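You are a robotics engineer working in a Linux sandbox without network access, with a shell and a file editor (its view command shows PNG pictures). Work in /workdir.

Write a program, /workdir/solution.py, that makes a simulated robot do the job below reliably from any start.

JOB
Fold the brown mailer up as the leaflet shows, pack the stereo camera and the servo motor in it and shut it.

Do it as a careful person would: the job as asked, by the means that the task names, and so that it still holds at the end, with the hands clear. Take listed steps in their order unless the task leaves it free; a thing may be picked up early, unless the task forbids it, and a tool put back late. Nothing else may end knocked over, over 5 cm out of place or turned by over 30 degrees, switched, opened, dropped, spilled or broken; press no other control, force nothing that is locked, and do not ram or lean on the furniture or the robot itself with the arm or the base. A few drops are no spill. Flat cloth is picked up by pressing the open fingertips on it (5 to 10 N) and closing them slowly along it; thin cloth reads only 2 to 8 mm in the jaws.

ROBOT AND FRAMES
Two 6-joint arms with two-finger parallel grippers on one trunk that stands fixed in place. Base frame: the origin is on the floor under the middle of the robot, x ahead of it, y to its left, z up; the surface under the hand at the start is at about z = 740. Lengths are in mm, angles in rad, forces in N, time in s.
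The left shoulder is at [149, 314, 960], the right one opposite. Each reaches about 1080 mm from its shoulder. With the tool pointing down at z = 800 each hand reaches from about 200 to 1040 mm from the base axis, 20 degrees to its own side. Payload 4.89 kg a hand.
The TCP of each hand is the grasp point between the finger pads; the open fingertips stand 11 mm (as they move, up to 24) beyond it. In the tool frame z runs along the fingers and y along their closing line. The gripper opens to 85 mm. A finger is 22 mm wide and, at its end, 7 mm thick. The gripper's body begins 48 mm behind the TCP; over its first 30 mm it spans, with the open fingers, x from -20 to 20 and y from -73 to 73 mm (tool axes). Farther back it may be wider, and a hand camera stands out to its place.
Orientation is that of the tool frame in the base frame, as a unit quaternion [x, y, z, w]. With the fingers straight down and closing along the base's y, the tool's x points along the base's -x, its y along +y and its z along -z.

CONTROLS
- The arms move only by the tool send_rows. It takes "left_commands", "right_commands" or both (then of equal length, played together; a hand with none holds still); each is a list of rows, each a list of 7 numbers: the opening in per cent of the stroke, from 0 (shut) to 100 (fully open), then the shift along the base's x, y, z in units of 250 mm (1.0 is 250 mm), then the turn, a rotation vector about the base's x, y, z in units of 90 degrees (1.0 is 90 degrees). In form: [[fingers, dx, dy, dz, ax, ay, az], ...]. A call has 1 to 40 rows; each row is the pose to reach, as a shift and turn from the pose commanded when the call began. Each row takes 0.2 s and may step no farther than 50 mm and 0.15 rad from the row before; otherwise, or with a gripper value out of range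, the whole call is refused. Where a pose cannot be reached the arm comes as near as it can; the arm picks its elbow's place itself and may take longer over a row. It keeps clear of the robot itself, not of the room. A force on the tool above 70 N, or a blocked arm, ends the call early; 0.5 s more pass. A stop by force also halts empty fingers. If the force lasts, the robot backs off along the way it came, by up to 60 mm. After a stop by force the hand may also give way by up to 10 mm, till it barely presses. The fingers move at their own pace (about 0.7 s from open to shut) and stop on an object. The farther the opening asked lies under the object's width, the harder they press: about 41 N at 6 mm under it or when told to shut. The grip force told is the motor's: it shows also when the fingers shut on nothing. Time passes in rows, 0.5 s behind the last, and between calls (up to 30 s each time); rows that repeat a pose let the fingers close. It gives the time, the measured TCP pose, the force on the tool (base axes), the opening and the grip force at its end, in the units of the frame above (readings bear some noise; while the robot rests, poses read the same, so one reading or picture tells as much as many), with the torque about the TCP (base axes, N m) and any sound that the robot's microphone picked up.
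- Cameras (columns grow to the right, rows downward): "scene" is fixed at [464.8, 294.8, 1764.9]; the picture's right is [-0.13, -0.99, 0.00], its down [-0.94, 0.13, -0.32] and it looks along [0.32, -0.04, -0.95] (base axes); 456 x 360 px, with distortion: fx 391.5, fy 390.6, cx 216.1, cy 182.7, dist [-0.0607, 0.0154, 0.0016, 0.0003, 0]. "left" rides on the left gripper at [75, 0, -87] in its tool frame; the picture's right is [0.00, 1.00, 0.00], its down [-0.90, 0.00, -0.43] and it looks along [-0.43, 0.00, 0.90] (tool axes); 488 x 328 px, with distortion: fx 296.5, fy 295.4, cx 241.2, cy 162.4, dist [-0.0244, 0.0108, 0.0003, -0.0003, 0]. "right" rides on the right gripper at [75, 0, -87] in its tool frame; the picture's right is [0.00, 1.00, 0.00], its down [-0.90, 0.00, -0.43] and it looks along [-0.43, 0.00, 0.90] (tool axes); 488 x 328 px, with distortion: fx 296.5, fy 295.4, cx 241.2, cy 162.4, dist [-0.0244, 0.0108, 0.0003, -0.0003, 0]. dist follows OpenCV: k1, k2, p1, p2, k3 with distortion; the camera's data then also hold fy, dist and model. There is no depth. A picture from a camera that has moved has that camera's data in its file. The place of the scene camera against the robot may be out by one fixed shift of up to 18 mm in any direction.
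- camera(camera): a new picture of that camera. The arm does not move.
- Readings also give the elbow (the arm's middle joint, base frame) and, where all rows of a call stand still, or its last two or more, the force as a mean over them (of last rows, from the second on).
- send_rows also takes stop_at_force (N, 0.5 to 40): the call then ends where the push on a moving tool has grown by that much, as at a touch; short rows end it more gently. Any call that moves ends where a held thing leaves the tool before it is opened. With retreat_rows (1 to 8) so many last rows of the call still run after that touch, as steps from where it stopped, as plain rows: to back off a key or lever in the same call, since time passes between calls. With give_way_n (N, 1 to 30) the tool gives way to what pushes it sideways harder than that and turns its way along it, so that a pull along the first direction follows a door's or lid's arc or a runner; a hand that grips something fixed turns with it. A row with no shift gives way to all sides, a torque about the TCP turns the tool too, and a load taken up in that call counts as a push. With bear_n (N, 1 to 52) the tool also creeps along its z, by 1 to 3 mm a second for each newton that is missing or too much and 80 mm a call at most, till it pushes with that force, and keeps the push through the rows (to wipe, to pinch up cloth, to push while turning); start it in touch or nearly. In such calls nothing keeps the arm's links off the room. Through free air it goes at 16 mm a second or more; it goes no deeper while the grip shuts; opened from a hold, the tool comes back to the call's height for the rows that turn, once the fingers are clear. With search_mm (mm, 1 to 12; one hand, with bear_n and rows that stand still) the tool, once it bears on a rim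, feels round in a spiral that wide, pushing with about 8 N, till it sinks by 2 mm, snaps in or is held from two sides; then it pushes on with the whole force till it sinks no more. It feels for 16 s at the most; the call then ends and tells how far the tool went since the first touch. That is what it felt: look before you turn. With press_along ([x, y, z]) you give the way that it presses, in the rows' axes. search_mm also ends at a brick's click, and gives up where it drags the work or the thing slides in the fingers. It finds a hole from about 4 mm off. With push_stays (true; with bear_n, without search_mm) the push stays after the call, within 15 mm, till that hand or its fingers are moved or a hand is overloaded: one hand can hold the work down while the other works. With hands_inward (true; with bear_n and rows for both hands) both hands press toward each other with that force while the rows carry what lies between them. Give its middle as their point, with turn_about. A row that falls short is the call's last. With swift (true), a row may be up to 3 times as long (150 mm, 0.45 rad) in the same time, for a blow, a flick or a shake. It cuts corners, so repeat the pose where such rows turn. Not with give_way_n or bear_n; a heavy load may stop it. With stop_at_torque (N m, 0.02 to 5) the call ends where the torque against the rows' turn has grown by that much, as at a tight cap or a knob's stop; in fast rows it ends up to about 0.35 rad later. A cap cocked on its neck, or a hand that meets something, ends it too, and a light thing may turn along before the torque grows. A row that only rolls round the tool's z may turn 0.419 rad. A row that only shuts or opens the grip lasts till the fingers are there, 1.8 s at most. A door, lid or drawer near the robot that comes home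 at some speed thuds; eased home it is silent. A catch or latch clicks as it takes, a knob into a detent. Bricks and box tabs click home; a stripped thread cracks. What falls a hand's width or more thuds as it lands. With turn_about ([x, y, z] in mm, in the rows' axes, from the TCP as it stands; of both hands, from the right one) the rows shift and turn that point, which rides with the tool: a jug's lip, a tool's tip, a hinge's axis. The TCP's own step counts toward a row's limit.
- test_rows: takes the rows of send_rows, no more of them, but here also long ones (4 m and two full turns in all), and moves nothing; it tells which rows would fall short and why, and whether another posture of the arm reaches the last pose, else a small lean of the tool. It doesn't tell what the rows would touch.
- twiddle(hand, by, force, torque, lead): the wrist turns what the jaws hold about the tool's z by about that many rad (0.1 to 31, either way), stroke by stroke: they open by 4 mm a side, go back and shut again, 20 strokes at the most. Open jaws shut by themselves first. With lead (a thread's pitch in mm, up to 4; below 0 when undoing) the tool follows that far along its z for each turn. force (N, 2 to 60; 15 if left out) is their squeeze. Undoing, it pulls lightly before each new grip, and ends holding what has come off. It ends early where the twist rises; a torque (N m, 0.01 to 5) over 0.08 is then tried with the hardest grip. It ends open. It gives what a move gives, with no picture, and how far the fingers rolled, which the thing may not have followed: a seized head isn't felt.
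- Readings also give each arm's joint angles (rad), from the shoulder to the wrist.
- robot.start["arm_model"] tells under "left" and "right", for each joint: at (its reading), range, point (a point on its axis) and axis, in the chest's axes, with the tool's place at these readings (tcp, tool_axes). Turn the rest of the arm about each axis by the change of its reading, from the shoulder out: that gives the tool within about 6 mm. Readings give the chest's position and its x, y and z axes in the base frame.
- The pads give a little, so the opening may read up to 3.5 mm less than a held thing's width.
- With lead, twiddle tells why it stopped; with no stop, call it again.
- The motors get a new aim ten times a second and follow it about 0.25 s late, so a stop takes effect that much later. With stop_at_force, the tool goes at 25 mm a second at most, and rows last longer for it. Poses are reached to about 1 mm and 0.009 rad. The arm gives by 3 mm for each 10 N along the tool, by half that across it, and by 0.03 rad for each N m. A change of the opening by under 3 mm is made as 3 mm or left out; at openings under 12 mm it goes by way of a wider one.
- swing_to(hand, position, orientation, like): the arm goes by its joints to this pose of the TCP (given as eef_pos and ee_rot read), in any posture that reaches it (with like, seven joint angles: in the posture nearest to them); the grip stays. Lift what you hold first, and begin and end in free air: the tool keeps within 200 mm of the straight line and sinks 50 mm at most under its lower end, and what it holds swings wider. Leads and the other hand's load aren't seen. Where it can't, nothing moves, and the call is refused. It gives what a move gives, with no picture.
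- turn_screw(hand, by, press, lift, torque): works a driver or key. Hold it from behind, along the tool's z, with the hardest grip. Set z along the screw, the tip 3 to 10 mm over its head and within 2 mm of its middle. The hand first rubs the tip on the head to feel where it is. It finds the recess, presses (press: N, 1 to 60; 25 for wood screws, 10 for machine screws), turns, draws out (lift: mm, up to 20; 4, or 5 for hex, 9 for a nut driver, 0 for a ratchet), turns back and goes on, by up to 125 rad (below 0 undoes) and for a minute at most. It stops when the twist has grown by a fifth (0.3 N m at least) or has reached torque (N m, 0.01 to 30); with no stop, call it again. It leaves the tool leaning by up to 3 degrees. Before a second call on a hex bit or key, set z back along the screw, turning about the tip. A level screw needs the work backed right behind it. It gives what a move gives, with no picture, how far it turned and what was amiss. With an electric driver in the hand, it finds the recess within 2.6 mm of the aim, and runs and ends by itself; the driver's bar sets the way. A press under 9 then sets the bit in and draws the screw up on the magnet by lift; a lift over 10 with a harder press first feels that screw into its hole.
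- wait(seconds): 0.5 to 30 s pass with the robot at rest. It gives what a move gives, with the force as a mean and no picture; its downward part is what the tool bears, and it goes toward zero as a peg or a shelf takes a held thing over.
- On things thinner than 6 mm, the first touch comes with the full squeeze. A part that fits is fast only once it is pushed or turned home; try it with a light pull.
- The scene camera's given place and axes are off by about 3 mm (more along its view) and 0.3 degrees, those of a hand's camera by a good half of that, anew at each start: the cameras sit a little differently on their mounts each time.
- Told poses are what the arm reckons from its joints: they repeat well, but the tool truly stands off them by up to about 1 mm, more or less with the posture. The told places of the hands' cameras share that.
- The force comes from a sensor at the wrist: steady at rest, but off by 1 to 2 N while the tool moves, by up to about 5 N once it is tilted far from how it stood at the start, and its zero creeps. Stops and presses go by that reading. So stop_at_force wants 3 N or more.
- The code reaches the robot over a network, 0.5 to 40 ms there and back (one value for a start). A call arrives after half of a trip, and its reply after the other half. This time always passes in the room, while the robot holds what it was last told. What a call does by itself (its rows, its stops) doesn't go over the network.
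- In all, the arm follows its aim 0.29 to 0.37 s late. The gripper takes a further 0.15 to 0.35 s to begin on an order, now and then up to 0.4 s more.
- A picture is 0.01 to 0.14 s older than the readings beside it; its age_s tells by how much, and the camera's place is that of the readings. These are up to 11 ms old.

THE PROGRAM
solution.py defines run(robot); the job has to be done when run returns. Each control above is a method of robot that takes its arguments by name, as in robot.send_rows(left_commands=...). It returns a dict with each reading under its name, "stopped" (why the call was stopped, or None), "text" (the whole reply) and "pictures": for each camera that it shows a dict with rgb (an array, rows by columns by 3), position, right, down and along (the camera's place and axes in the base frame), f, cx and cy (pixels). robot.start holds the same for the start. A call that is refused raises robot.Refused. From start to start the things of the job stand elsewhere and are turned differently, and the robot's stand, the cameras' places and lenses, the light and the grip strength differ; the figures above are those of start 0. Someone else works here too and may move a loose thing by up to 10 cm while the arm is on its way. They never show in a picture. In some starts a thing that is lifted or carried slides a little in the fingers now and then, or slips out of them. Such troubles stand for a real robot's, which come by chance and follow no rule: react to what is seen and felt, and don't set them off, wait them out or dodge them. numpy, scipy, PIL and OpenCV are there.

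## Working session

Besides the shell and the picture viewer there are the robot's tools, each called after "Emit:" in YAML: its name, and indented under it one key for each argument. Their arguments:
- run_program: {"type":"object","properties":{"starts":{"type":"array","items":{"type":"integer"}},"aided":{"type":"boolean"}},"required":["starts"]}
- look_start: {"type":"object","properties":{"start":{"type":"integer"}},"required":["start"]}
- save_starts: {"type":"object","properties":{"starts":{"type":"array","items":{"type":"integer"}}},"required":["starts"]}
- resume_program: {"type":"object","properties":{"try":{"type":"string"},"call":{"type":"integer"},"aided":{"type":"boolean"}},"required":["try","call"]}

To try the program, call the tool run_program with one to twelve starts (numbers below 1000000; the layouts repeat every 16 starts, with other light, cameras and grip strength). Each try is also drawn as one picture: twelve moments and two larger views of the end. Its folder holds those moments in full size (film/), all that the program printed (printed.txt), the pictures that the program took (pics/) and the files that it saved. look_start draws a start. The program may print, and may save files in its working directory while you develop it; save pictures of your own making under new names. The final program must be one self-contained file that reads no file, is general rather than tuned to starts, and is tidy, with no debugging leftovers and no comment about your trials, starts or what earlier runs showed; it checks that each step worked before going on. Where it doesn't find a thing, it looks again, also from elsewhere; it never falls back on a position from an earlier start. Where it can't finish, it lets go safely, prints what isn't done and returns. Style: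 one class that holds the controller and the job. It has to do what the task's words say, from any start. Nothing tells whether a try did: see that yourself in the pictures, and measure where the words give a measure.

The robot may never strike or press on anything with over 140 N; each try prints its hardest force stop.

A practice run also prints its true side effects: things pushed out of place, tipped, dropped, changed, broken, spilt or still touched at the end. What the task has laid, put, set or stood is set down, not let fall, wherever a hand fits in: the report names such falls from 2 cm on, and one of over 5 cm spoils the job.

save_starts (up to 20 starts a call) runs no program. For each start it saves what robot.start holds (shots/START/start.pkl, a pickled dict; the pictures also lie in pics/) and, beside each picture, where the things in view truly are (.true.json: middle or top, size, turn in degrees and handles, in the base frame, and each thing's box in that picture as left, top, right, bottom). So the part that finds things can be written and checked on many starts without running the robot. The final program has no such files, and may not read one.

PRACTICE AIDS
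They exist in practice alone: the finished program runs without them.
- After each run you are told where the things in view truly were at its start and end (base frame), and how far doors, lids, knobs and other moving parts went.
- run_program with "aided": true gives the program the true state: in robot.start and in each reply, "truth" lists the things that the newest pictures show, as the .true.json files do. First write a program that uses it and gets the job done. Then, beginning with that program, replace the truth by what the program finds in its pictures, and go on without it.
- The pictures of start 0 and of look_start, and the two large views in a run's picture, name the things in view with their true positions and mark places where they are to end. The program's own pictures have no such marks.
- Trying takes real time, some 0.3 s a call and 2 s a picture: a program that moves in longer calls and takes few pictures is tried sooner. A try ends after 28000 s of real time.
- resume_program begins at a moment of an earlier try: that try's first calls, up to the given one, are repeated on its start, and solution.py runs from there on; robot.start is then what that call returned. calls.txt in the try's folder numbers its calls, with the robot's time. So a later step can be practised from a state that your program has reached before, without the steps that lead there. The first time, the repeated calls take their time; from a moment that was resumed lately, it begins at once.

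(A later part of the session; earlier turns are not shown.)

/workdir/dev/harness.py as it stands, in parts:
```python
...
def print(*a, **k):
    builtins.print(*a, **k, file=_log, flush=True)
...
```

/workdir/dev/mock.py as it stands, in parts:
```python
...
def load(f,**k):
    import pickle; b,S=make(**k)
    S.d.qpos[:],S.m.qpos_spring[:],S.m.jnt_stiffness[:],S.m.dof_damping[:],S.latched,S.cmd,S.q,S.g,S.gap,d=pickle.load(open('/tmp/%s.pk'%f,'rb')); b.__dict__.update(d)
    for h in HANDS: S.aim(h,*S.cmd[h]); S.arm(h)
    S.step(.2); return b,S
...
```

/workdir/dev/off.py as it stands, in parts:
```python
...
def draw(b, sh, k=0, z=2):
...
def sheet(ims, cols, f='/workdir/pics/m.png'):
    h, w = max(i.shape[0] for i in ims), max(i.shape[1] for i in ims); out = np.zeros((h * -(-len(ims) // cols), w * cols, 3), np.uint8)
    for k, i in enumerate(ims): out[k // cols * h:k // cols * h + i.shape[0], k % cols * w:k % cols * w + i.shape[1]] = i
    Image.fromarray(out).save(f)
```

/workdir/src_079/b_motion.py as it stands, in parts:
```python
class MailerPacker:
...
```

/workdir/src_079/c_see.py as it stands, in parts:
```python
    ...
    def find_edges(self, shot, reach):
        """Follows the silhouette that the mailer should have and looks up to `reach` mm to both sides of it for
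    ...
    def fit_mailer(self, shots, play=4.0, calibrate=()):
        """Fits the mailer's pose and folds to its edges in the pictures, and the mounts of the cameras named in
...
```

Emit:
run_program:
  starts: [6006,86,102,78,94,67,83,99]
  aided: true

```text
start 6006: the program ran to its end; ended at 152 s after 59 calls; force stops 0; side effects: none; picture: runs/080_start6006/film.png
truly, at the start (base frame, mm): brown mailer middle [767.0, 108.0, 741.0], turned 80.0 degrees; stereo camera middle [1045.0, 99.0, 750.0], turned 126.0 degrees; brown mailer inside top [763.0, 109.0, 743.0], turned 80.0 degrees; servo motor middle [586.0, -41.0, 749.0], turned 45.0 degrees; brown mailer right lid wing middle [620.0, 233.0, 741.0], turned to 0.0 degrees (shut 90.0, open 0.0); mailer leaflet middle [757.0, -225.0, 873.0], turned -169.0 degrees; brown mailer right back ear middle [705.0, 229.0, 741.0], turned to 0.0 degrees (shut 90.0, open 0.0); brown mailer lid middle [604.0, 136.0, 741.0], turned to -0.0 degrees (shut 90.0, open 0.0); brown mailer tuck flap middle [527.0, 149.0, 741.0], turned to -0.0 degrees (shut 90.0, open 0.0); brown mailer right inner wall middle [798.0, 288.0, 741.0], turned to -0.0 degrees (shut 90.0, open 0.0); brown mailer right wall top middle [793.0, 257.0, 741.0], turned to -0.0 degrees (shut 90.0, open 0.0); brown mailer right outer wall middle [787.0, 224.0, 741.0], turned to -0.0 degrees (shut 90.0, open 0.0); brown mailer back wall middle [685.0, 122.0, 741.0], turned to -0.0 degrees (shut 90.0, open 0.0); brown mailer left lid wing middle [587.0, 39.0, 741.0], turned to 0.0 degrees (shut 90.0, open 0.0); brown mailer left inner wall middle [737.0, -73.0, 741.0], turned to 0.0 degrees (shut 90.0, open 0.0); brown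 mailer left back ear middle [668.0, 15.0, 741.0], turned to 0.0 degrees (shut 90.0, open 0.0)
truly, at the end (base frame, mm): brown mailer middle [434.0, 25.0, 742.0], turned -90.0 degrees; stereo camera middle [1045.0, 99.0, 750.0], turned 126.0 degrees; brown mailer inside top [438.0, 25.0, 743.0], turned -90.0 degrees; servo motor middle [259.0, -4.0, 749.0], turned -90.0 degrees; brown mailer front wall middle [351.0, 25.0, 742.0], turned to 0.1 degrees (shut 90.0, open 0.0); brown mailer left outer wall middle [434.0, 143.0, 742.0], turned to 0.9 degrees (shut 90.0, open 0.0); brown mailer back wall middle [518.0, 25.0, 741.0], turned to 0.0 degrees (shut 90.0, open 0.0); brown mailer left front ear middle [352.0, 133.0, 742.0], turned to 0.1 degrees (shut 90.0, open 0.0); brown mailer left inner wall middle [434.0, 202.0, 760.0], turned to 34.1 degrees (shut 90.0, open 0.0); brown mailer left wall top middle [434.0, 175.0, 743.0], turned to 1.3 degrees (shut 90.0, open 0.0); brown mailer right outer wall middle [434.0, -93.0, 742.0], turned to 0.0 degrees (shut 90.0, open 0.0); brown mailer left back ear middle [516.0, 133.0, 742.0], turned to 0.1 degrees (shut 90.0, open 0.0); brown mailer right front ear middle [352.0, -84.0, 742.0], turned to 0.1 degrees (shut 90.0, open 0.0); brown mailer right back ear middle [516.0, -84.0, 742.0], turned to 0.1 degrees (shut 90.0, open 0.0); brown mailer right inner wall middle [434.0, -153.0, 758.0], turned to 33.5 degrees (shut 90.0, open 0.0); brown mailer right wall top middle [434.0, -126.0, 742.0], turned to 0.9 degrees (shut 90.0, open 0.0)
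truly, parts that move: brown mailer right lid wing turns from 90 (shut) to 0 (open) degrees: 0 at the start, 0 to 0.1 on the way, 0.1 at the end; brown mailer right back ear turns from 90 (shut) to 0 (open) degrees: 0 at the start, 0 to 0.1 on the way, 0.1 at the end; brown mailer lid turns from 90 (shut) to 0 (open) degrees: -0 at the start, -0 to -0 on the way, 0 at the end; brown mailer tuck flap turns from 90 (shut) to 0 (open) degrees: -0 at the start, -0 to -0 on the way, -0 at the end; brown mailer right inner wall turns from 90 (shut) to 0 (open) degrees: -0 at the start, -0 to 62.8 on the way, 33.5 at the end; brown mailer right wall top turns from 90 (shut) to 0 (open) degrees: -0 at the start, -1 to 7.6 on the way, 0.9 at the end; brown mailer right outer wall turns from 90 (shut) to 0 (open) degrees: -0 at the start, -0.2 to 0.9 on the way, 0 at the end; brown mailer back wall turns from 90 (shut) to 0 (open) degrees: -0 at the start, -0 to -0 on the way, 0 at the end

start 86: the program ran to its end; ended at 156 s after 58 calls; force stops 0; side effects: none; picture: runs/080_start86/film.png
truly, at the start (base frame, mm): brown mailer middle [767.0, 108.0, 741.0], turned 80.0 degrees; stereo camera middle [1045.0, 99.0, 750.0], turned 126.0 degrees; brown mailer inside top [763.0, 109.0, 743.0], turned 80.0 degrees; servo motor middle [586.0, -41.0, 749.0], turned 46.0 degrees; mailer leaflet middle [757.0, -225.0, 873.0], turned -169.0 degrees; brown mailer left inner wall middle [737.0, -72.0, 741.0], turned to 0.0 degrees (shut 90.0, open 0.0); brown mailer left wall top middle [742.0, -41.0, 741.0], turned to 0.0 degrees (shut 90.0, open 0.0); brown mailer left back ear middle [668.0, 15.0, 741.0], turned to 0.0 degrees (shut 90.0, open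 0.0); brown mailer left outer wall middle [748.0, -8.0, 741.0], turned to -0.0 degrees (shut 90.0, open 0.0); brown mailer right lid wing middle [620.0, 233.0, 741.0], turned to 0.0 degrees (shut 90.0, open 0.0); brown mailer right inner wall middle [798.0, 289.0, 741.0], turned to -0.0 degrees (shut 90.0, open 0.0); brown mailer right back ear middle [705.0, 229.0, 741.0], turned to 0.0 degrees (shut 90.0, open 0.0); brown mailer left lid wing middle [587.0, 39.0, 741.0], turned to 0.0 degrees (shut 90.0, open 0.0); brown mailer right wall top middle [793.0, 257.0, 741.0], turned to -0.0 degrees (shut 90.0, open 0.0); brown mailer right outer wall middle [787.0, 225.0, 741.0], turned to -0.0 degrees (shut 90.0, open 0.0); brown mailer left front ear middle [830.0, -13.0, 741.0], turned to -0.0 degrees (shut 90.0, open 0.0)
truly, at the end (base frame, mm): brown mailer middle [435.0, 21.0, 742.0], turned -90.0 degrees; stereo camera middle [1045.0, 99.0, 750.0], turned 126.0 degrees; brown mailer inside top [439.0, 21.0, 743.0], turned -90.0 degrees; servo motor middle [259.0, -10.0, 749.0], turned -90.0 degrees; brown mailer front wall middle [352.0, 21.0, 742.0], turned to 0.1 degrees (shut 90.0, open 0.0); brown mailer left outer wall middle [435.0, 139.0, 742.0], turned to 0.9 degrees (shut 90.0, open 0.0); brown mailer back wall middle [519.0, 21.0, 742.0], turned to -0.0 degrees (shut 90.0, open 0.0); brown mailer left front ear middle [353.0, 129.0, 742.0], turned to 0.3 degrees (shut 90.0, open 0.0); brown mailer left inner wall middle [435.0, 197.0, 761.0], turned to 37.2 degrees (shut 90.0, open 0.0); brown mailer left wall top middle [435.0, 172.0, 743.0], turned to 1.3 degrees (shut 90.0, open 0.0); brown mailer right outer wall middle [435.0, -97.0, 742.0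], turned to -0.0 degrees (shut 90.0, open 0.0); brown mailer right front ear middle [353.0, -88.0, 742.0], turned to 0.1 degrees (shut 90.0, open 0.0); brown mailer left back ear middle [517.0, 129.0, 742.0], turned to 0.3 degrees (shut 90.0, open 0.0); brown mailer right back ear middle [517.0, -88.0, 742.0], turned to 0.1 degrees (shut 90.0, open 0.0); brown mailer right inner wall middle [435.0, -157.0, 759.0], turned to 35.7 degrees (shut 90.0, open 0.0); brown mailer right wall top middle [435.0, -130.0, 742.0], turned to 0.9 degrees (shut 90.0, open 0.0)
truly, parts that move: brown mailer left inner wall turns from 90 (shut) to 0 (open) degrees: 0 at the start, 0 to 67.6 on the way, 37.2 at the end; brown mailer left wall top turns from 90 (shut) to 0 (open) degrees: 0 at the start, -1.5 to 7.4 on the way, 1.3 at the end; brown mailer left back ear turns from 90 (shut) to 0 (open) degrees: 0 at the start, 0 to 0.3 on the way, 0.3 at the end; brown mailer left outer wall turns from 90 (shut) to 0 (open) degrees: -0 at the start, -0.3 to 0.9 on the way, 0.9 at the end; brown mailer right lid wing turns from 90 (shut) to 0 (open) degrees: 0 at the start, 0 to 0 on the way, 0 at the end; brown mailer right inner wall turns from 90 (shut) to 0 (open) degrees: -0 at the start, -0 to 65.7 on the way, 35.7 at the end; brown mailer right back ear turns from 90 (shut) to 0 (open) degrees: 0 at the start, 0 to 0.1 on the way, 0.1 at the end; brown mailer left lid wing turns from 90 (shut) to 0 (open) degrees: 0 at the start, 0 to 0.2 on the way, 0.2 at the end

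start 102: the program ran to its end; ended at 132 s after 51 calls; force stops 0; side effects: none; picture: runs/080_start102/film.png
truly, at the start (base frame, mm): brown mailer middle [767.0, 108.0, 741.0], turned 80.0 degrees; stereo camera middle [1045.0, 99.0, 750.0], turned 126.0 degrees; brown mailer inside top [763.0, 109.0, 743.0], turned 80.0 degrees; servo motor middle [586.0, -41.0, 749.0], turned 45.0 degrees; mailer leaflet middle [757.0, -225.0, 873.0], turned -169.0 degrees; brown mailer right lid wing middle [620.0, 233.0, 741.0], turned to 0.0 degrees (shut 90.0, open 0.0); brown mailer left inner wall middle [737.0, -73.0, 741.0], turned to 0.0 degrees (shut 90.0, open 0.0); brown mailer tuck flap middle [527.0, 149.0, 741.0], turned to -0.0 degrees (shut 90.0, open 0.0); brown mailer left wall top middle [742.0, -41.0, 741.0], turned to 0.0 degrees (shut 90.0, open 0.0); brown mailer left back ear middle [668.0, 15.0, 741.0], turned to 0.0 degrees (shut 90.0, open 0.0); brown mailer left lid wing middle [587.0, 39.0, 741.0], turned to 0.0 degrees (shut 90.0, open 0.0); brown mailer right back ear middle [705.0, 229.0, 741.0], turned to 0.0 degrees (shut 90.0, open 0.0); brown mailer lid middle [604.0, 136.0, 741.0], turned to -0.0 degrees (shut 90.0, open 0.0); wiring chart middle [790.0, -466.0, 880.0], turned 0.0 degrees; brown mailer left outer wall middle [748.0, -8.0, 741.0], turned to -0.0 degrees (shut 90.0, open 0.0); brown mailer back wall middle [685.0, 122.0, 741.0], turned to -0.0 degrees (shut 90.0, open 0.0)
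truly, at the end (base frame, mm): brown mailer middle [437.0, 40.0, 742.0], turned -91.0 degrees; stereo camera middle [1045.0, 99.0, 750.0], turned 126.0 degrees; brown mailer inside top [441.0, 40.0, 743.0], turned -91.0 degrees; servo motor middle [260.0, -4.0, 749.0], turned -92.0 degrees; brown mailer front wall middle [354.0, 42.0, 742.0], turned to 0.2 degrees (shut 90.0, open 0.0); brown mailer back wall middle [521.0, 38.0, 742.0], turned to -0.0 degrees (shut 90.0, open 0.0); brown mailer left outer wall middle [439.0, 158.0, 742.0], turned to 0.4 degrees (shut 90.0, open 0.0); brown mailer left front ear middle [357.0, 150.0, 742.0], turned to 0.5 degrees (shut 90.0, open 0.0); brown mailer right outer wall middle [434.0, -78.0, 742.0], turned to 0.3 degrees (shut 90.0, open 0.0); brown mailer right front ear middle [353.0, -67.0, 742.0], turned to 0.0 degrees (shut 90.0, open 0.0); brown mailer right inner wall middle [433.0, -138.0, 759.0], turned to 33.9 degrees (shut 90.0, open 0.0); brown mailer left wall top middle [440.0, 191.0, 742.0], turned to 0.1 degrees (shut 90.0, open 0.0); brown mailer left back ear middle [521.0, 147.0, 742.0], turned to 0.5 degrees (shut 90.0, open 0.0); brown mailer right back ear middle [517.0, -70.0, 742.0], turned to 0.1 degrees (shut 90.0, open 0.0); brown mailer right wall top middle [434.0, -111.0, 742.0], turned to 1.1 degrees (shut 90.0, open 0.0); stapler arm middle [309.0, -340.0, 781.0], turned to -0.0 degrees (shut 0.0, open 9.0)
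truly, parts that move: brown mailer right lid wing turns from 90 (shut) to 0 (open) degrees: 0 at the start, 0 to 0 on the way, 0 at the end; brown mailer left inner wall turns from 90 (shut) to 0 (open) degrees: 0 at the start, 0 to 0.1 on the way, 0.1 at the end; brown mailer tuck flap turns from 90 (shut) to 0 (open) degrees: -0 at the start, -0 to -0 on the way, -0 at the end; brown mailer left wall top turns from 90 (shut) to 0 (open) degrees: 0 at the start, 0 to 0.1 on the way, 0.1 at the end; brown mailer left back ear turns from 90 (shut) to 0 (open) degrees: 0 at the start, 0 to 0.5 on the way, 0.5 at the end; brown mailer left lid wing turns from 90 (shut) to 0 (open) degrees: 0 at the start, 0 to 0 on the way, 0 at the end; brown mailer right back ear turns from 90 (shut) to 0 (open) degrees: 0 at the start, 0 to 0.1 on the way, 0.1 at the end; brown mailer lid turns from 90 (shut) to 0 (open) degrees: -0 at the start, -0 to 0.1 on the way, 0 at the end

start 78: the program ran to its end; ended at 132 s after 51 calls; force stops 0; side effects: none; picture: runs/080_start78/film.png
truly, at the start (base frame, mm): brown mailer middle [763.0, 44.0, 741.0], turned 92.0 degrees; stereo camera middle [1039.0, 103.0, 750.0], turned 1.0 degrees; brown mailer inside top [759.0, 44.0, 743.0], turned 92.0 degrees; servo motor middle [456.0, 145.0, 749.0], turned -113.0 degrees; mailer leaflet middle [775.0, -271.0, 873.0], turned -180.0 degrees; brown mailer left inner wall middle [768.0, -139.0, 741.0], turned to 0.0 degrees (shut 90.0, open 0.0); brown mailer left wall top middle [767.0, -107.0, 741.0], turned to 0.0 degrees (shut 90.0, open 0.0); brown mailer left back ear middle [684.0, -67.0, 741.0], turned to 0.0 degrees (shut 90.0, open 0.0); brown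 mailer left outer wall middle [766.0, -74.0, 741.0], turned to -0.0 degrees (shut 90.0, open 0.0); brown mailer left lid wing middle [600.0, -59.0, 741.0], turned to 0.0 degrees (shut 90.0, open 0.0); wiring chart middle [790.0, -466.0, 880.0], turned 0.0 degrees; brown mailer left front ear middle [848.0, -62.0, 741.0], turned to -0.0 degrees (shut 90.0, open 0.0); brown mailer back wall middle [679.0, 42.0, 741.0], turned to -0.0 degrees (shut 90.0, open 0.0); brown mailer right lid wing middle [594.0, 138.0, 741.0], turned to 0.0 degrees (shut 90.0, open 0.0); brown mailer right inner wall middle [758.0, 227.0, 741.0], turned to 0.0 degrees (shut 90.0, open 0.0); brown mailer lid middle [598.0, 40.0, 741.0], turned to -0.0 degrees (shut 90.0, open 0.0)
truly, at the end (base frame, mm): brown mailer middle [430.0, -2.0, 742.0], turned -90.0 degrees; stereo camera middle [1039.0, 103.0, 750.0], turned 1.0 degrees; brown mailer inside top [434.0, -2.0, 743.0], turned -90.0 degrees; servo motor middle [250.0, -20.0, 749.0], turned 89.0 degrees; brown mailer front wall middle [346.0, -2.0, 742.0], turned to 0.1 degrees (shut 90.0, open 0.0); brown mailer left outer wall middle [430.0, 116.0, 742.0], turned to 0.7 degrees (shut 90.0, open 0.0); brown mailer left front ear middle [348.0, 107.0, 742.0], turned to 0.6 degrees (shut 90.0, open 0.0); brown mailer back wall middle [513.0, -2.0, 742.0], turned to -0.0 degrees (shut 90.0, open 0.0); brown mailer left wall top middle [430.0, 149.0, 742.0], turned to 0.1 degrees (shut 90.0, open 0.0); brown mailer left back ear middle [512.0, 106.0, 742.0], turned to 0.6 degrees (shut 90.0, open 0.0); brown mailer right outer wall middle [429.0, -120.0, 742.0], turned to 0.2 degrees (shut 90.0, open 0.0); brown mailer right front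 ear middle [347.0, -110.0, 742.0], turned to 0.0 degrees (shut 90.0, open 0.0); brown mailer left inner wall middle [430.0, 181.0, 743.0], turned to 0.0 degrees (shut 90.0, open 0.0); brown mailer right back ear middle [511.0, -111.0, 742.0], turned to 0.1 degrees (shut 90.0, open 0.0); brown mailer right inner wall middle [429.0, -179.0, 759.0], turned to 35.5 degrees (shut 90.0, open 0.0); brown mailer right wall top middle [429.0, -153.0, 742.0], turned to 1.2 degrees (shut 90.0, open 0.0)
truly, parts that move: brown mailer left inner wall turns from 90 (shut) to 0 (open) degrees: 0 at the start, 0 to 0 on the way, 0 at the end; brown mailer left wall top turns from 90 (shut) to 0 (open) degrees: 0 at the start, 0 to 0.1 on the way, 0.1 at the end; brown mailer left back ear turns from 90 (shut) to 0 (open) degrees: 0 at the start, 0 to 0.6 on the way, 0.6 at the end; brown mailer left outer wall turns from 90 (shut) to 0 (open) degrees: -0 at the start, -0 to 0.8 on the way, 0.7 at the end; brown mailer left lid wing turns from 90 (shut) to 0 (open) degrees: 0 at the start, 0 to 0 on the way, 0 at the end; brown mailer left front ear turns from 90 (shut) to 0 (open) degrees: -0 at the start, -0 to 0.6 on the way, 0.6 at the end; brown mailer back wall turns from 90 (shut) to 0 (open) degrees: -0 at the start, -0 to -0 on the way, -0 at the end; brown mailer right lid wing turns from 90 (shut) to 0 (open) degrees: 0 at the start, 0 to 0.1 on the way, 0.1 at the end

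start 94: the program ran to its end; ended at 133 s after 51 calls; force stops 0; side effects: none; picture: runs/080_start94/film.png
truly, at the start (base frame, mm): brown mailer middle [763.0, 44.0, 741.0], turned 92.0 degrees; stereo camera middle [1039.0, 103.0, 750.0], turned 1.0 degrees; brown mailer inside top [759.0, 44.0, 743.0], turned 92.0 degrees; servo motor middle [456.0, 145.0, 749.0], turned -113.0 degrees; brown mailer right inner wall middle [758.0, 227.0, 741.0], turned to 0.0 degrees (shut 90.0, open 0.0); brown mailer right wall top middle [759.0, 195.0, 741.0], turned to 0.0 degrees (shut 90.0, open 0.0); brown mailer right back ear middle [678.0, 150.0, 741.0], turned to 0.0 degrees (shut 90.0, open 0.0); brown mailer right outer wall middle [760.0, 162.0, 741.0], turned to -0.0 degrees (shut 90.0, open 0.0); brown mailer right lid wing middle [594.0, 138.0, 741.0], turned to 0.0 degrees (shut 90.0, open 0.0); brown mailer right front ear middle [842.0, 155.0, 741.0], turned to -0.0 degrees (shut 90.0, open 0.0); brown mailer left lid wing middle [600.0, -59.0, 741.0], turned to 0.0 degrees (shut 90.0, open 0.0); mailer leaflet middle [775.0, -271.0, 873.0], turned -180.0 degrees; brown mailer left back ear middle [684.0, -67.0, 741.0], turned to 0.0 degrees (shut 90.0, open 0.0); stapler arm middle [309.0, -340.0, 781.0], turned to -0.0 degrees (shut 0.0, open 9.0); brown mailer back wall middle [679.0, 42.0, 741.0], turned to -0.0 degrees (shut 90.0, open 0.0); brown mailer tuck flap middle [519.0, 38.0, 741.0], turned to -0.0 degrees (shut 90.0, open 0.0)
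truly, at the end (base frame, mm): brown mailer middle [431.0, 2.0, 742.0], turned -90.0 degrees; stereo camera middle [1039.0, 103.0, 750.0], turned 1.0 degrees; brown mailer inside top [435.0, 2.0, 743.0], turned -90.0 degrees; servo motor middle [250.0, -20.0, 749.0], turned 90.0 degrees; brown mailer front wall middle [348.0, 2.0, 742.0], turned to 0.1 degrees (shut 90.0, open 0.0); brown mailer left outer wall middle [431.0, 120.0, 742.0], turned to 0.2 degrees (shut 90.0, open 0.0); brown mailer back wall middle [515.0, 2.0, 742.0], turned to -0.0 degrees (shut 90.0, open 0.0); brown mailer left front ear middle [349.0, 111.0, 742.0], turned to 0.4 degrees (shut 90.0, open 0.0); brown mailer right outer wall middle [430.0, -116.0, 742.0], turned to 0.8 degrees (shut 90.0, open 0.0); brown mailer left wall top middle [432.0, 153.0, 742.0], turned to 0.1 degrees (shut 90.0, open 0.0); brown mailer right front ear middle [348.0, -106.0, 742.0], turned to 0.1 degrees (shut 90.0, open 0.0); brown mailer left back ear middle [514.0, 110.0, 742.0], turned to 0.4 degrees (shut 90.0, open 0.0); brown mailer right back ear middle [512.0, -107.0, 742.0], turned to 0.1 degrees (shut 90.0, open 0.0); brown mailer right wall top middle [430.0, -149.0, 742.0], turned to 1.3 degrees (shut 90.0, open 0.0); brown mailer right inner wall middle [430.0, -176.0, 759.0], turned to 31.4 degrees (shut 90.0, open 0.0); brown mailer left inner wall middle [432.0, 185.0, 742.0], turned to 0.0 degrees (shut 90.0, open 0.0)
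truly, parts that move: brown mailer right inner wall turns from 90 (shut) to 0 (open) degrees: 0 at the start, 0 to 60.9 on the way, 31.4 at the end; brown mailer right wall top turns from 90 (shut) to 0 (open) degrees: 0 at the start, -1.2 to 7.9 on the way, 1.3 at the end; brown mailer right back ear turns from 90 (shut) to 0 (open) degrees: 0 at the start, 0 to 0.1 on the way, 0.1 at the end; brown mailer right outer wall turns from 90 (shut) to 0 (open) degrees: -0 at the start, -0.2 to 1.7 on the way, 0.8 at the end; brown mailer right lid wing turns from 90 (shut) to 0 (open) degrees: 0 at the start, 0 to 0.1 on the way, 0.1 at the end; brown mailer right front ear turns from 90 (shut) to 0 (open) degrees: -0 at the start, -0 to 0.1 on the way, 0.1 at the end; brown mailer left lid wing turns from 90 (shut) to 0 (open) degrees: 0 at the start, 0 to 0 on the way, 0 at the end; brown mailer left back ear turns from 90 (shut) to 0 (open) degrees: 0 at the start, 0 to 0.4 on the way, 0.4 at the end

start 67: the program ran to its end; ended at 133 s after 50 calls; force stops 0; side effects: none; picture: runs/080_start67/film.png
truly, at the start (base frame, mm): brown mailer middle [830.0, 400.0, 741.0], turned 104.0 degrees; stereo camera middle [1046.0, 585.0, 750.0], turned -145.0 degrees; brown mailer inside top [826.0, 399.0, 743.0], turned 104.0 degrees; servo motor middle [476.0, 133.0, 749.0], turned -83.0 degrees; brown mailer right lid wing middle [644.0, 455.0, 741.0], turned to 0.0 degrees (shut 90.0, open 0.0); brown mailer right back ear middle [723.0, 485.0, 741.0], turned to 0.0 degrees (shut 90.0, open 0.0); brown mailer tuck flap middle [594.0, 340.0, 741.0], turned to -0.0 degrees (shut 90.0, open 0.0); brown mailer lid middle [669.0, 359.0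, 741.0], turned to -0.0 degrees (shut 90.0, open 0.0); brown mailer right inner wall middle [784.0, 578.0, 741.0], turned to 0.0 degrees (shut 90.0, open 0.0); brown mailer right wall top middle [792.0, 547.0, 741.0], turned to 0.0 degrees (shut 90.0, open 0.0); brown mailer back wall middle [749.0, 380.0, 741.0], turned to -0.0 degrees (shut 90.0, open 0.0); brown mailer right outer wall middle [800.0, 515.0, 741.0], turned to -0.0 degrees (shut 90.0, open 0.0); brown mailer left lid wing middle [693.0, 264.0, 741.0], turned to 0.0 degrees (shut 90.0, open 0.0); stapler arm middle [741.0, -234.0, 781.0], turned to -0.0 degrees (shut 0.0, open 9.0); stapler middle [742.0, -233.0, 756.0], turned -155.0 degrees; brown mailer left back ear middle [777.0, 275.0, 741.0], turned to 0.0 degrees (shut 90.0, open 0.0)
truly, at the end (base frame, mm): brown mailer middle [475.0, 98.0, 742.0], turned -90.0 degrees; stereo camera middle [1046.0, 585.0, 750.0], turned -145.0 degrees; brown mailer inside top [479.0, 98.0, 743.0], turned -90.0 degrees; servo motor middle [299.0, 71.0, 749.0], turned -90.0 degrees; brown mailer front wall middle [392.0, 99.0, 742.0], turned to 0.0 degrees (shut 90.0, open 0.0); brown mailer back wall middle [559.0, 98.0, 742.0], turned to -0.0 degrees (shut 90.0, open 0.0); brown mailer left outer wall middle [476.0, 216.0, 742.0], turned to 0.6 degrees (shut 90.0, open 0.0); brown mailer left front ear middle [394.0, 207.0, 742.0], turned to 0.4 degrees (shut 90.0, open 0.0); brown mailer right outer wall middle [475.0, -20.0, 742.0], turned to 0.3 degrees (shut 90.0, open 0.0); brown mailer right front ear middle [393.0, -10.0, 742.0], turned to 0.0 degrees (shut 90.0, open 0.0); brown mailer left wall top middle [476.0, 249.0, 742.0], turned to 0.1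 degrees (shut 90.0, open 0.0); brown mailer left back ear middle [558.0, 207.0, 742.0], turned to 0.6 degrees (shut 90.0, open 0.0); brown mailer right inner wall middle [474.0, -79.0, 760.0], turned to 36.6 degrees (shut 90.0, open 0.0); brown mailer right back ear middle [557.0, -11.0, 742.0], turned to 0.1 degrees (shut 90.0, open 0.0); brown mailer right wall top middle [475.0, -52.0, 742.0], turned to 1.2 degrees (shut 90.0, open 0.0); brown mailer left inner wall middle [476.0, 281.0, 743.0], turned to 0.0 degrees (shut 90.0, open 0.0)
truly, parts that move: brown mailer right lid wing turns from 90 (shut) to 0 (open) degrees: 0 at the start, 0 to 0 on the way, 0 at the end; brown mailer right back ear turns from 90 (shut) to 0 (open) degrees: 0 at the start, 0 to 0.1 on the way, 0.1 at the end; brown mailer tuck flap turns from 90 (shut) to 0 (open) degrees: -0 at the start, -0 to -0 on the way, -0 at the end; brown mailer lid turns from 90 (shut) to 0 (open) degrees: -0 at the start, -0 to -0 on the way, 0 at the end; brown mailer right inner wall turns from 90 (shut) to 0 (open) degrees: 0 at the start, 0 to 65.4 on the way, 36.6 at the end; brown mailer right wall top turns from 90 (shut) to 0 (open) degrees: 0 at the start, -0.8 to 7.8 on the way, 1.2 at the end; brown mailer back wall turns from 90 (shut) to 0 (open) degrees: -0 at the start, -0 to -0 on the way, -0 at the end; brown mailer right outer wall turns from 90 (shut) to 0 (open) degrees: -0 at the start, -0.2 to 2.7 on the way, 0.3 at the end

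start 83: the program ran to its end; ended at 134 s after 50 calls; force stops 0; side effects: none; picture: runs/080_start83/film.png
truly, at the start (base frame, mm): brown mailer middle [830.0, 400.0, 741.0], turned 104.0 degrees; stereo camera middle [1046.0, 585.0, 750.0], turned -145.0 degrees; brown mailer inside top [826.0, 399.0, 743.0], turned 104.0 degrees; servo motor middle [476.0, 133.0, 749.0], turned -83.0 degrees; brown mailer tuck flap middle [594.0, 340.0, 741.0], turned to -0.0 degrees (shut 90.0, open 0.0); brown mailer right lid wing middle [644.0, 455.0, 741.0], turned to 0.0 degrees (shut 90.0, open 0.0); brown mailer lid middle [669.0, 359.0, 741.0], turned to -0.0 degrees (shut 90.0, open 0.0); brown mailer left lid wing middle [693.0, 264.0, 741.0], turned to 0.0 degrees (shut 90.0, open 0.0); brown mailer right back ear middle [723.0, 485.0, 741.0], turned to 0.0 degrees (shut 90.0, open 0.0); stapler arm middle [741.0, -234.0, 781.0], turned to -0.0 degrees (shut 0.0, open 9.0)
truly, at the end (base frame, mm): brown mailer middle [485.0, 102.0, 742.0], turned -90.0 degrees; stereo camera middle [1046.0, 585.0, 750.0], turned -145.0 degrees; brown mailer inside top [489.0, 102.0, 743.0], turned -90.0 degrees; brown mailer front wall middle [402.0, 102.0, 742.0], turned to 0.2 degrees (shut 90.0, open 0.0); brown mailer back wall middle [569.0, 102.0, 742.0], turned to -0.0 degrees (shut 90.0, open 0.0); brown mailer left outer wall middle [485.0, 220.0, 742.0], turned to -0.0 degrees (shut 90.0, open 0.0); brown mailer left front ear middle [403.0, 211.0, 742.0], turned to 0.5 degrees (shut 90.0, open 0.0); brown mailer right outer wall middle [485.0, -16.0, 742.0], turned to 0.9 degrees (shut 90.0, open 0.0); brown mailer right front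 ear middle [403.0, -6.0, 742.0], turned to 0.1 degrees (shut 90.0, open 0.0); brown mailer right inner wall middle [485.0, -76.0, 760.0], turned to 33.8 degrees (shut 90.0, open 0.0); brown mailer left back ear middle [568.0, 211.0, 742.0], turned to 0.4 degrees (shut 90.0, open 0.0); brown mailer left wall top middle [486.0, 253.0, 742.0], turned to 0.1 degrees (shut 90.0, open 0.0); brown mailer right wall top middle [485.0, -49.0, 743.0], turned to 1.3 degrees (shut 90.0, open 0.0); brown mailer right back ear middle [567.0, -7.0, 742.0], turned to 0.0 degrees (shut 90.0, open 0.0); brown mailer left inner wall middle [486.0, 285.0, 742.0], turned to 0.0 degrees (shut 90.0, open 0.0); brown mailer lid middle [651.0, 102.0, 742.0], turned to 0.0 degrees (shut 90.0, open 0.0)
truly, parts that move: brown mailer tuck flap turns from 90 (shut) to 0 (open) degrees: -0 at the start, -0 to -0 on the way, -0 at the end; brown mailer right lid wing turns from 90 (shut) to 0 (open) degrees: 0 at the start, 0 to 0 on the way, 0 at the end; brown mailer lid turns from 90 (shut) to 0 (open) degrees: -0 at the start, -0 to 0.1 on the way, 0 at the end; brown mailer left lid wing turns from 90 (shut) to 0 (open) degrees: 0 at the start, 0 to 0 on the way, 0 at the end; brown mailer right back ear turns from 90 (shut) to 0 (open) degrees: 0 at the start, 0 to 0 on the way, 0 at the end; stapler arm turns from 0 (shut) to 9 (open) degrees: -0 at the start, -0 to -0 on the way, -0 at the end; brown mailer right outer wall turns from 90 (shut) to 0 (open) degrees: -0 at the start, -0.2 to 2.7 on the way, 0.9 at the end; brown mailer back wall turns from 90 (shut) to 0 (open) degrees: -0 at the start, -0.1 to -0 on the way, -0 at the end

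start 99: the program ran to its end; ended at 129 s after 50 calls; force stops 0; side effects: none; picture: runs/080_start99/film.png
truly, at the start (base frame, mm): brown mailer middle [830.0, 400.0, 741.0], turned 104.0 degrees; stereo camera middle [1046.0, 585.0, 750.0], turned -145.0 degrees; brown mailer inside top [826.0, 399.0, 743.0], turned 104.0 degrees; servo motor middle [476.0, 133.0, 749.0], turned -83.0 degrees; brown mailer right lid wing middle [644.0, 455.0, 741.0], turned to 0.0 degrees (shut 90.0, open 0.0); brown mailer right back ear middle [723.0, 485.0, 741.0], turned to 0.0 degrees (shut 90.0, open 0.0); brown mailer tuck flap middle [594.0, 340.0, 741.0], turned to -0.0 degrees (shut 90.0, open 0.0); brown mailer lid middle [669.0, 359.0, 741.0], turned to -0.0 degrees (shut 90.0, open 0.0); stapler arm middle [741.0, -234.0, 781.0], turned to -0.0 degrees (shut 0.0, open 9.0); brown mailer right inner wall middle [784.0, 578.0, 741.0], turned to 0.0 degrees (shut 90.0, open 0.0); brown mailer right wall top middle [792.0, 547.0, 741.0], turned to 0.0 degrees (shut 90.0, open 0.0); brown mailer back wall middle [749.0, 380.0, 741.0], turned to -0.0 degrees (shut 90.0, open 0.0); brown mailer right outer wall middle [800.0, 515.0, 741.0], turned to -0.0 degrees (shut 90.0, open 0.0); stapler middle [742.0, -233.0, 756.0], turned -155.0 degrees; brown mailer left lid wing middle [693.0, 264.0, 741.0], turned to 0.0 degrees (shut 90.0, open 0.0)
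truly, at the end (base frame, mm): brown mailer middle [476.0, 99.0, 742.0], turned -90.0 degrees; stereo camera middle [1046.0, 585.0, 750.0], turned -145.0 degrees; brown mailer inside top [480.0, 99.0, 743.0], turned -90.0 degrees; servo motor middle [300.0, 69.0, 749.0], turned -90.0 degrees; brown mailer front wall middle [392.0, 99.0, 742.0], turned to 0.1 degrees (shut 90.0, open 0.0); brown mailer back wall middle [559.0, 99.0, 742.0], turned to -0.0 degrees (shut 90.0, open 0.0); brown mailer left outer wall middle [476.0, 217.0, 742.0], turned to 0.5 degrees (shut 90.0, open 0.0); brown mailer left front ear middle [394.0, 208.0, 742.0], turned to 0.4 degrees (shut 90.0, open 0.0); brown mailer right outer wall middle [475.0, -19.0, 742.0], turned to 0.3 degrees (shut 90.0, open 0.0); brown mailer right front ear middle [393.0, -10.0, 742.0], turned to 0.1 degrees (shut 90.0, open 0.0); brown mailer left wall top middle [476.0, 250.0, 742.0], turned to 0.1 degrees (shut 90.0, open 0.0); brown mailer left back ear middle [558.0, 207.0, 742.0], turned to 0.4 degrees (shut 90.0, open 0.0); brown mailer right inner wall middle [475.0, -79.0, 759.0], turned to 33.8 degrees (shut 90.0, open 0.0); brown mailer right back ear middle [557.0, -10.0, 742.0], turned to 0.2 degrees (shut 90.0, open 0.0); brown mailer right wall top middle [475.0, -52.0, 742.0], turned to 1.2 degrees (shut 90.0, open 0.0); brown mailer left inner wall middle [476.0, 282.0, 742.0], turned to 0.0 degrees (shut 90.0, open 0.0)
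truly, parts that move: brown mailer right lid wing turns from 90 (shut) to 0 (open) degrees: 0 at the start, 0 to 0 on the way, 0 at the end; brown mailer right back ear turns from 90 (shut) to 0 (open) degrees: 0 at the start, 0 to 0.2 on the way, 0.2 at the end; brown mailer tuck flap turns from 90 (shut) to 0 (open) degrees: -0 at the start, -0 to -0 on the way, -0 at the end; brown mailer lid turns from 90 (shut) to 0 (open) degrees: -0 at the start, -0 to -0 on the way, -0 at the end; stapler arm turns from 0 (shut) to 9 (open) degrees: -0 at the start, -0 to -0 on the way, -0 at the end; brown mailer right inner wall turns from 90 (shut) to 0 (open) degrees: 0 at the start, 0 to 62.7 on the way, 33.8 at the end; brown mailer right wall top turns from 90 (shut) to 0 (open) degrees: 0 at the start, -1.4 to 8.1 on the way, 1.2 at the end; brown mailer back wall turns from 90 (shut) to 0 (open) degrees: -0 at the start, -0.1 to -0 on the way, -0 at the end
```

```bash
cd /workdir && python3 dev/sum.py 080 170; cat runs/080_start102/log.txt | cut -c1-200 | tail -22
```

```text
080_start102 == fold_front_wall call 51 t 132
   survey spot4 0.81 moved [ 65. 110. 81.] err [1.6 2.3 1. ]
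   bring_bla handle 154 right inner 1.0 1.0 19 spot [435. 25.]
   bring_bla fit22 started l 0.51/27 moved [1.4 0.5 0.2] err [ 1.6 -0.6 0.1] |
   bring_bla handle 38 right inner -1.0 -1.0 31 spot [435. 25.]
080_start6006 == fold_front_wall call 59 t 152
   survey spot4 0.81 moved [ 75. 105. 81.] err [-1.6 -8.4 1. ]
   bring_bla handle 164 right inner 1.0 1.0 19 spot [435. 25.]
   bring_bla fit22 started l 0.49/21 moved [1. 0.5 0.1] err [ 1.3 -0.1 0.3] |
   bring_bla fit22 started l 0.51/21 moved [1. 0.4 0.2] err [ 1.3 -0.2 0.3] ri12/0 |ri0
   bring_bla fit22 started l 0.44/18 moved [1. 0.5 0.2] err [ 1.3 -0.1 0.4] ri38/0 |ri0
   bring_bla fit22 started l 0.51/22 moved [1. 0.5 0.1] err [ 1.3 -0.1 0.3] |
   bring_bla handle 49 left inner -1.0 -1.0 31 spot [435. 25.]
080_start67 == fold_front_wall call 50 t 133
   survey spot4 0.88 moved [140. 395. 105.] err [-7.3 -8.5 1. ]
   bring_bla handle 147 right inner 1.0 1.0 21 spot [475. 100.]
   bring_bla handle 21 right inner -1.0 -1.0 31 spot [475. 100.]
080_start78 == fold_front_wall call 51 t 132
   survey spot4 0.83 moved [60. 40. 90.] err [-3.9 3.1 -2. ]
   bring_bla handle 153 right inner 1.0 1.0 19 spot [430. 0.]
   bring_bla handle 39 right inner -1.0 -1.0 31 spot [430. 0.]
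080_start83 == fold_front_wall call 50 t 134
   survey spot4 0.90 moved [140. 415. 105.] err [ 12.1 -13.3 1. ]
   bring_bla handle 165 right inner 1.0 1.0 19 spot [485. 100.]
   bring_bla handle 40 right inner -1.0 -1.0 31 spot [485. 100.]
080_start86 == fold_front_wall call 58 t 156
   survey spot4 0.81 moved [ 75. 110. 81.] err [ 3.4 -7.5 1. ]
   bring_bla handle 161 right inner 1.0 1.0 21 spot [435. 20.]
   bring_bla fit22 started l 0.53/26 moved [ 1.1 0.1 -0.1] err [ 1.2 -0.6 0.3] |
   bring_bla handle 47 left inner -1.0 -1.0 31 spot [435. 20.]
080_start94 == fold_front_wall call 51 t 132
   survey spot4 0.85 moved [70. 40. 93.] err [-4.2 -6.9 1. ]
   bring_bla handle 135 right inner 1.0 1.0 19 spot [430. 0.]
   bring_bla handle 20 right inner -1.0 -1.0 31 spot [430. 0.]
080_start99 == fold_front_wall call 50 t 129
   survey spot4 0.83 moved [135. 395. 105.] err [-6.1 -3.6 1. ]
   bring_bla handle 136 right inner 1.0 1.0 21 spot [475. 100.]
   bring_bla handle 21 right inner -1.0 -1.0 31 spot [475. 100.]
== survey call 0 t 0
  spot4 0.81 moved [ 65. 110.  81.] err [1.6 2.3 1. ]
  fit4 script s 0.88/207 moved [-3.   0.8 -1.4] err [-1.4  3.1 -0.4]  |
  fit8 survey l 0.92/378 moved [ 1.6 -4.2  0.5] err [ 0.2 -1.1  0.2]  | [ 1.1  0.5 -0.8 -0.1  0.1  0. ]
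  fit8 script s 0.89/211 moved [ 0.   0.  -0.2] err [ 0.2 -1.1 -0.1]  | [-3.4 -1.5 10.7  0.  -0.  -0.1]
  item8 stere l None [1045.0, 99.0, 750.0]
  item8 stere s [-0.2 -1.7  0. ] [1045.0, 99.0, 750.0]
  item8 servo l [ 0.5 -3.   0. ] [586.0, -41.0, 749.0]
  item8 servo s [0.1 0.8 0. ] [586.0, -41.0, 749.0]
== clear_work_spot call 8 t 16
  item10 servo l [0.8 0.5 0. ] [586.0, -41.0, 749.0]
== bring_blank call 20 t 44
  handle 154 right inner 1.0 1.0 19 spot [435.  25.]
  fit22 started l 0.51/27 moved [1.4 0.5 0.2] err [ 1.6 -0.6  0.1]  |
  fit29 started l 0.85/116 moved [ 2.2 -0.4  0.1] err [ 0.6 -0.5  0.2]  |
  fit40 find_mailer l 0.85/163 moved [-6.1  1.5 -0.4] err [-0.9  0.8 -0.6]  |
  handle 38 right inner -1.0 -1.0 31 spot [435.  25.]
  fit42 started l 0.90/157 moved [ 0.6  1.4 -0. ] err [-0.2  2.2 -0.7]  |
  fit51 find_mailer l 1.00/220 moved [-15.9   3.1  -1.4] err [-0.9  1.1 -0.4]  |
== fold_front_wall call 51 t 132
```

```bash
cd /workdir && ls runs/080_start6006/pics | head -30; cat > dev/v_look.py <<'EOF'
exec(open('/workdir/dev/off.py').read())
ims=[]
for a in sys.argv[1:]:
    run,n=a.split(':'); d=glob.glob('/workdir/runs/'+run)[0]
    L=pickle.load(open(d+'/look_%03d.pk'%int(n),'rb'))
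    b=MailerPacker.__new__(MailerPacker); b.box,b.folds,b.mounts,b.table,b.seen=L['box'],L['folds'],L['mounts'],740.,{}
    sh={**L['shot'],'rgb':L['shot']['rgb'].astype(np.float32)}
    r=b.fit_mailer([sh],2); b.edges=[b.find_edges(sh,2)]
    print(a,r,b.edges[0][1]); ims.append(draw(b,sh))
sheet(ims,2)
EOF
python3 dev/v_look.py 080_start6006:22 080_start86:22 080_start78:22 080_start67:22
```

```text
000_left.json
000_left.png
000_right.json
000_right.png
000_scene.json
000_scene.png
002_scene.json
002_scene.png
004_left.json
004_left.png
007_left.json
007_left.png
009_left.json
009_left.png
012_left.json
012_left.png
028_left.json
028_left.png
038_left.json
038_left.png
053_left.json
053_left.png
055_left.json
055_left.png
065_left.json
065_left.png
077_left.json
077_left.png
080_start6006:22 (np.float64(0.4883720930232558), np.int64(21)) 44
080_start86:22 (np.float64(0.5306122448979592), np.int64(26)) 48
080_start78:22 (np.float64(0.851063829787234), np.int64(40)) 47Traceback (most recent call last):
  File "/workdir/dev/v_look.py", line 5, in <module>
    L=pickle.load(open(d+'/look_%03d.pk'%int(n),'rb'))
                  ~~~~^^^^^^^^^^^^^^^^^^^^^^^^^^^^^^^
FileNotFoundError: [Errno 2] No such file or directory: '/workdir/runs/080_start67/look_022.pk'
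```

View /workdir/pics/m.png

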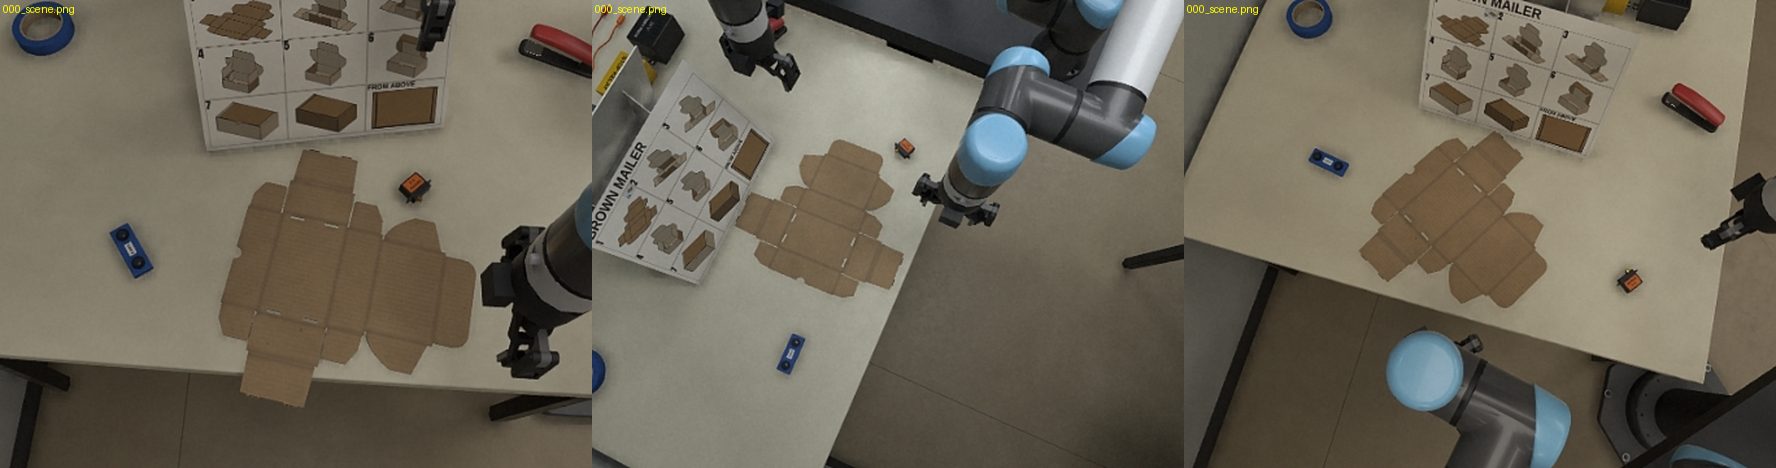

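```bash
cd /workdir && python3 dev/v_look.py 080_start6006:22 080_start78:22
```

```text
080_start6006:22 (np.float64(0.4883720930232558), np.int64(21)) 44
080_start78:22 (np.float64(0.851063829787234), np.int64(40)) 47
```

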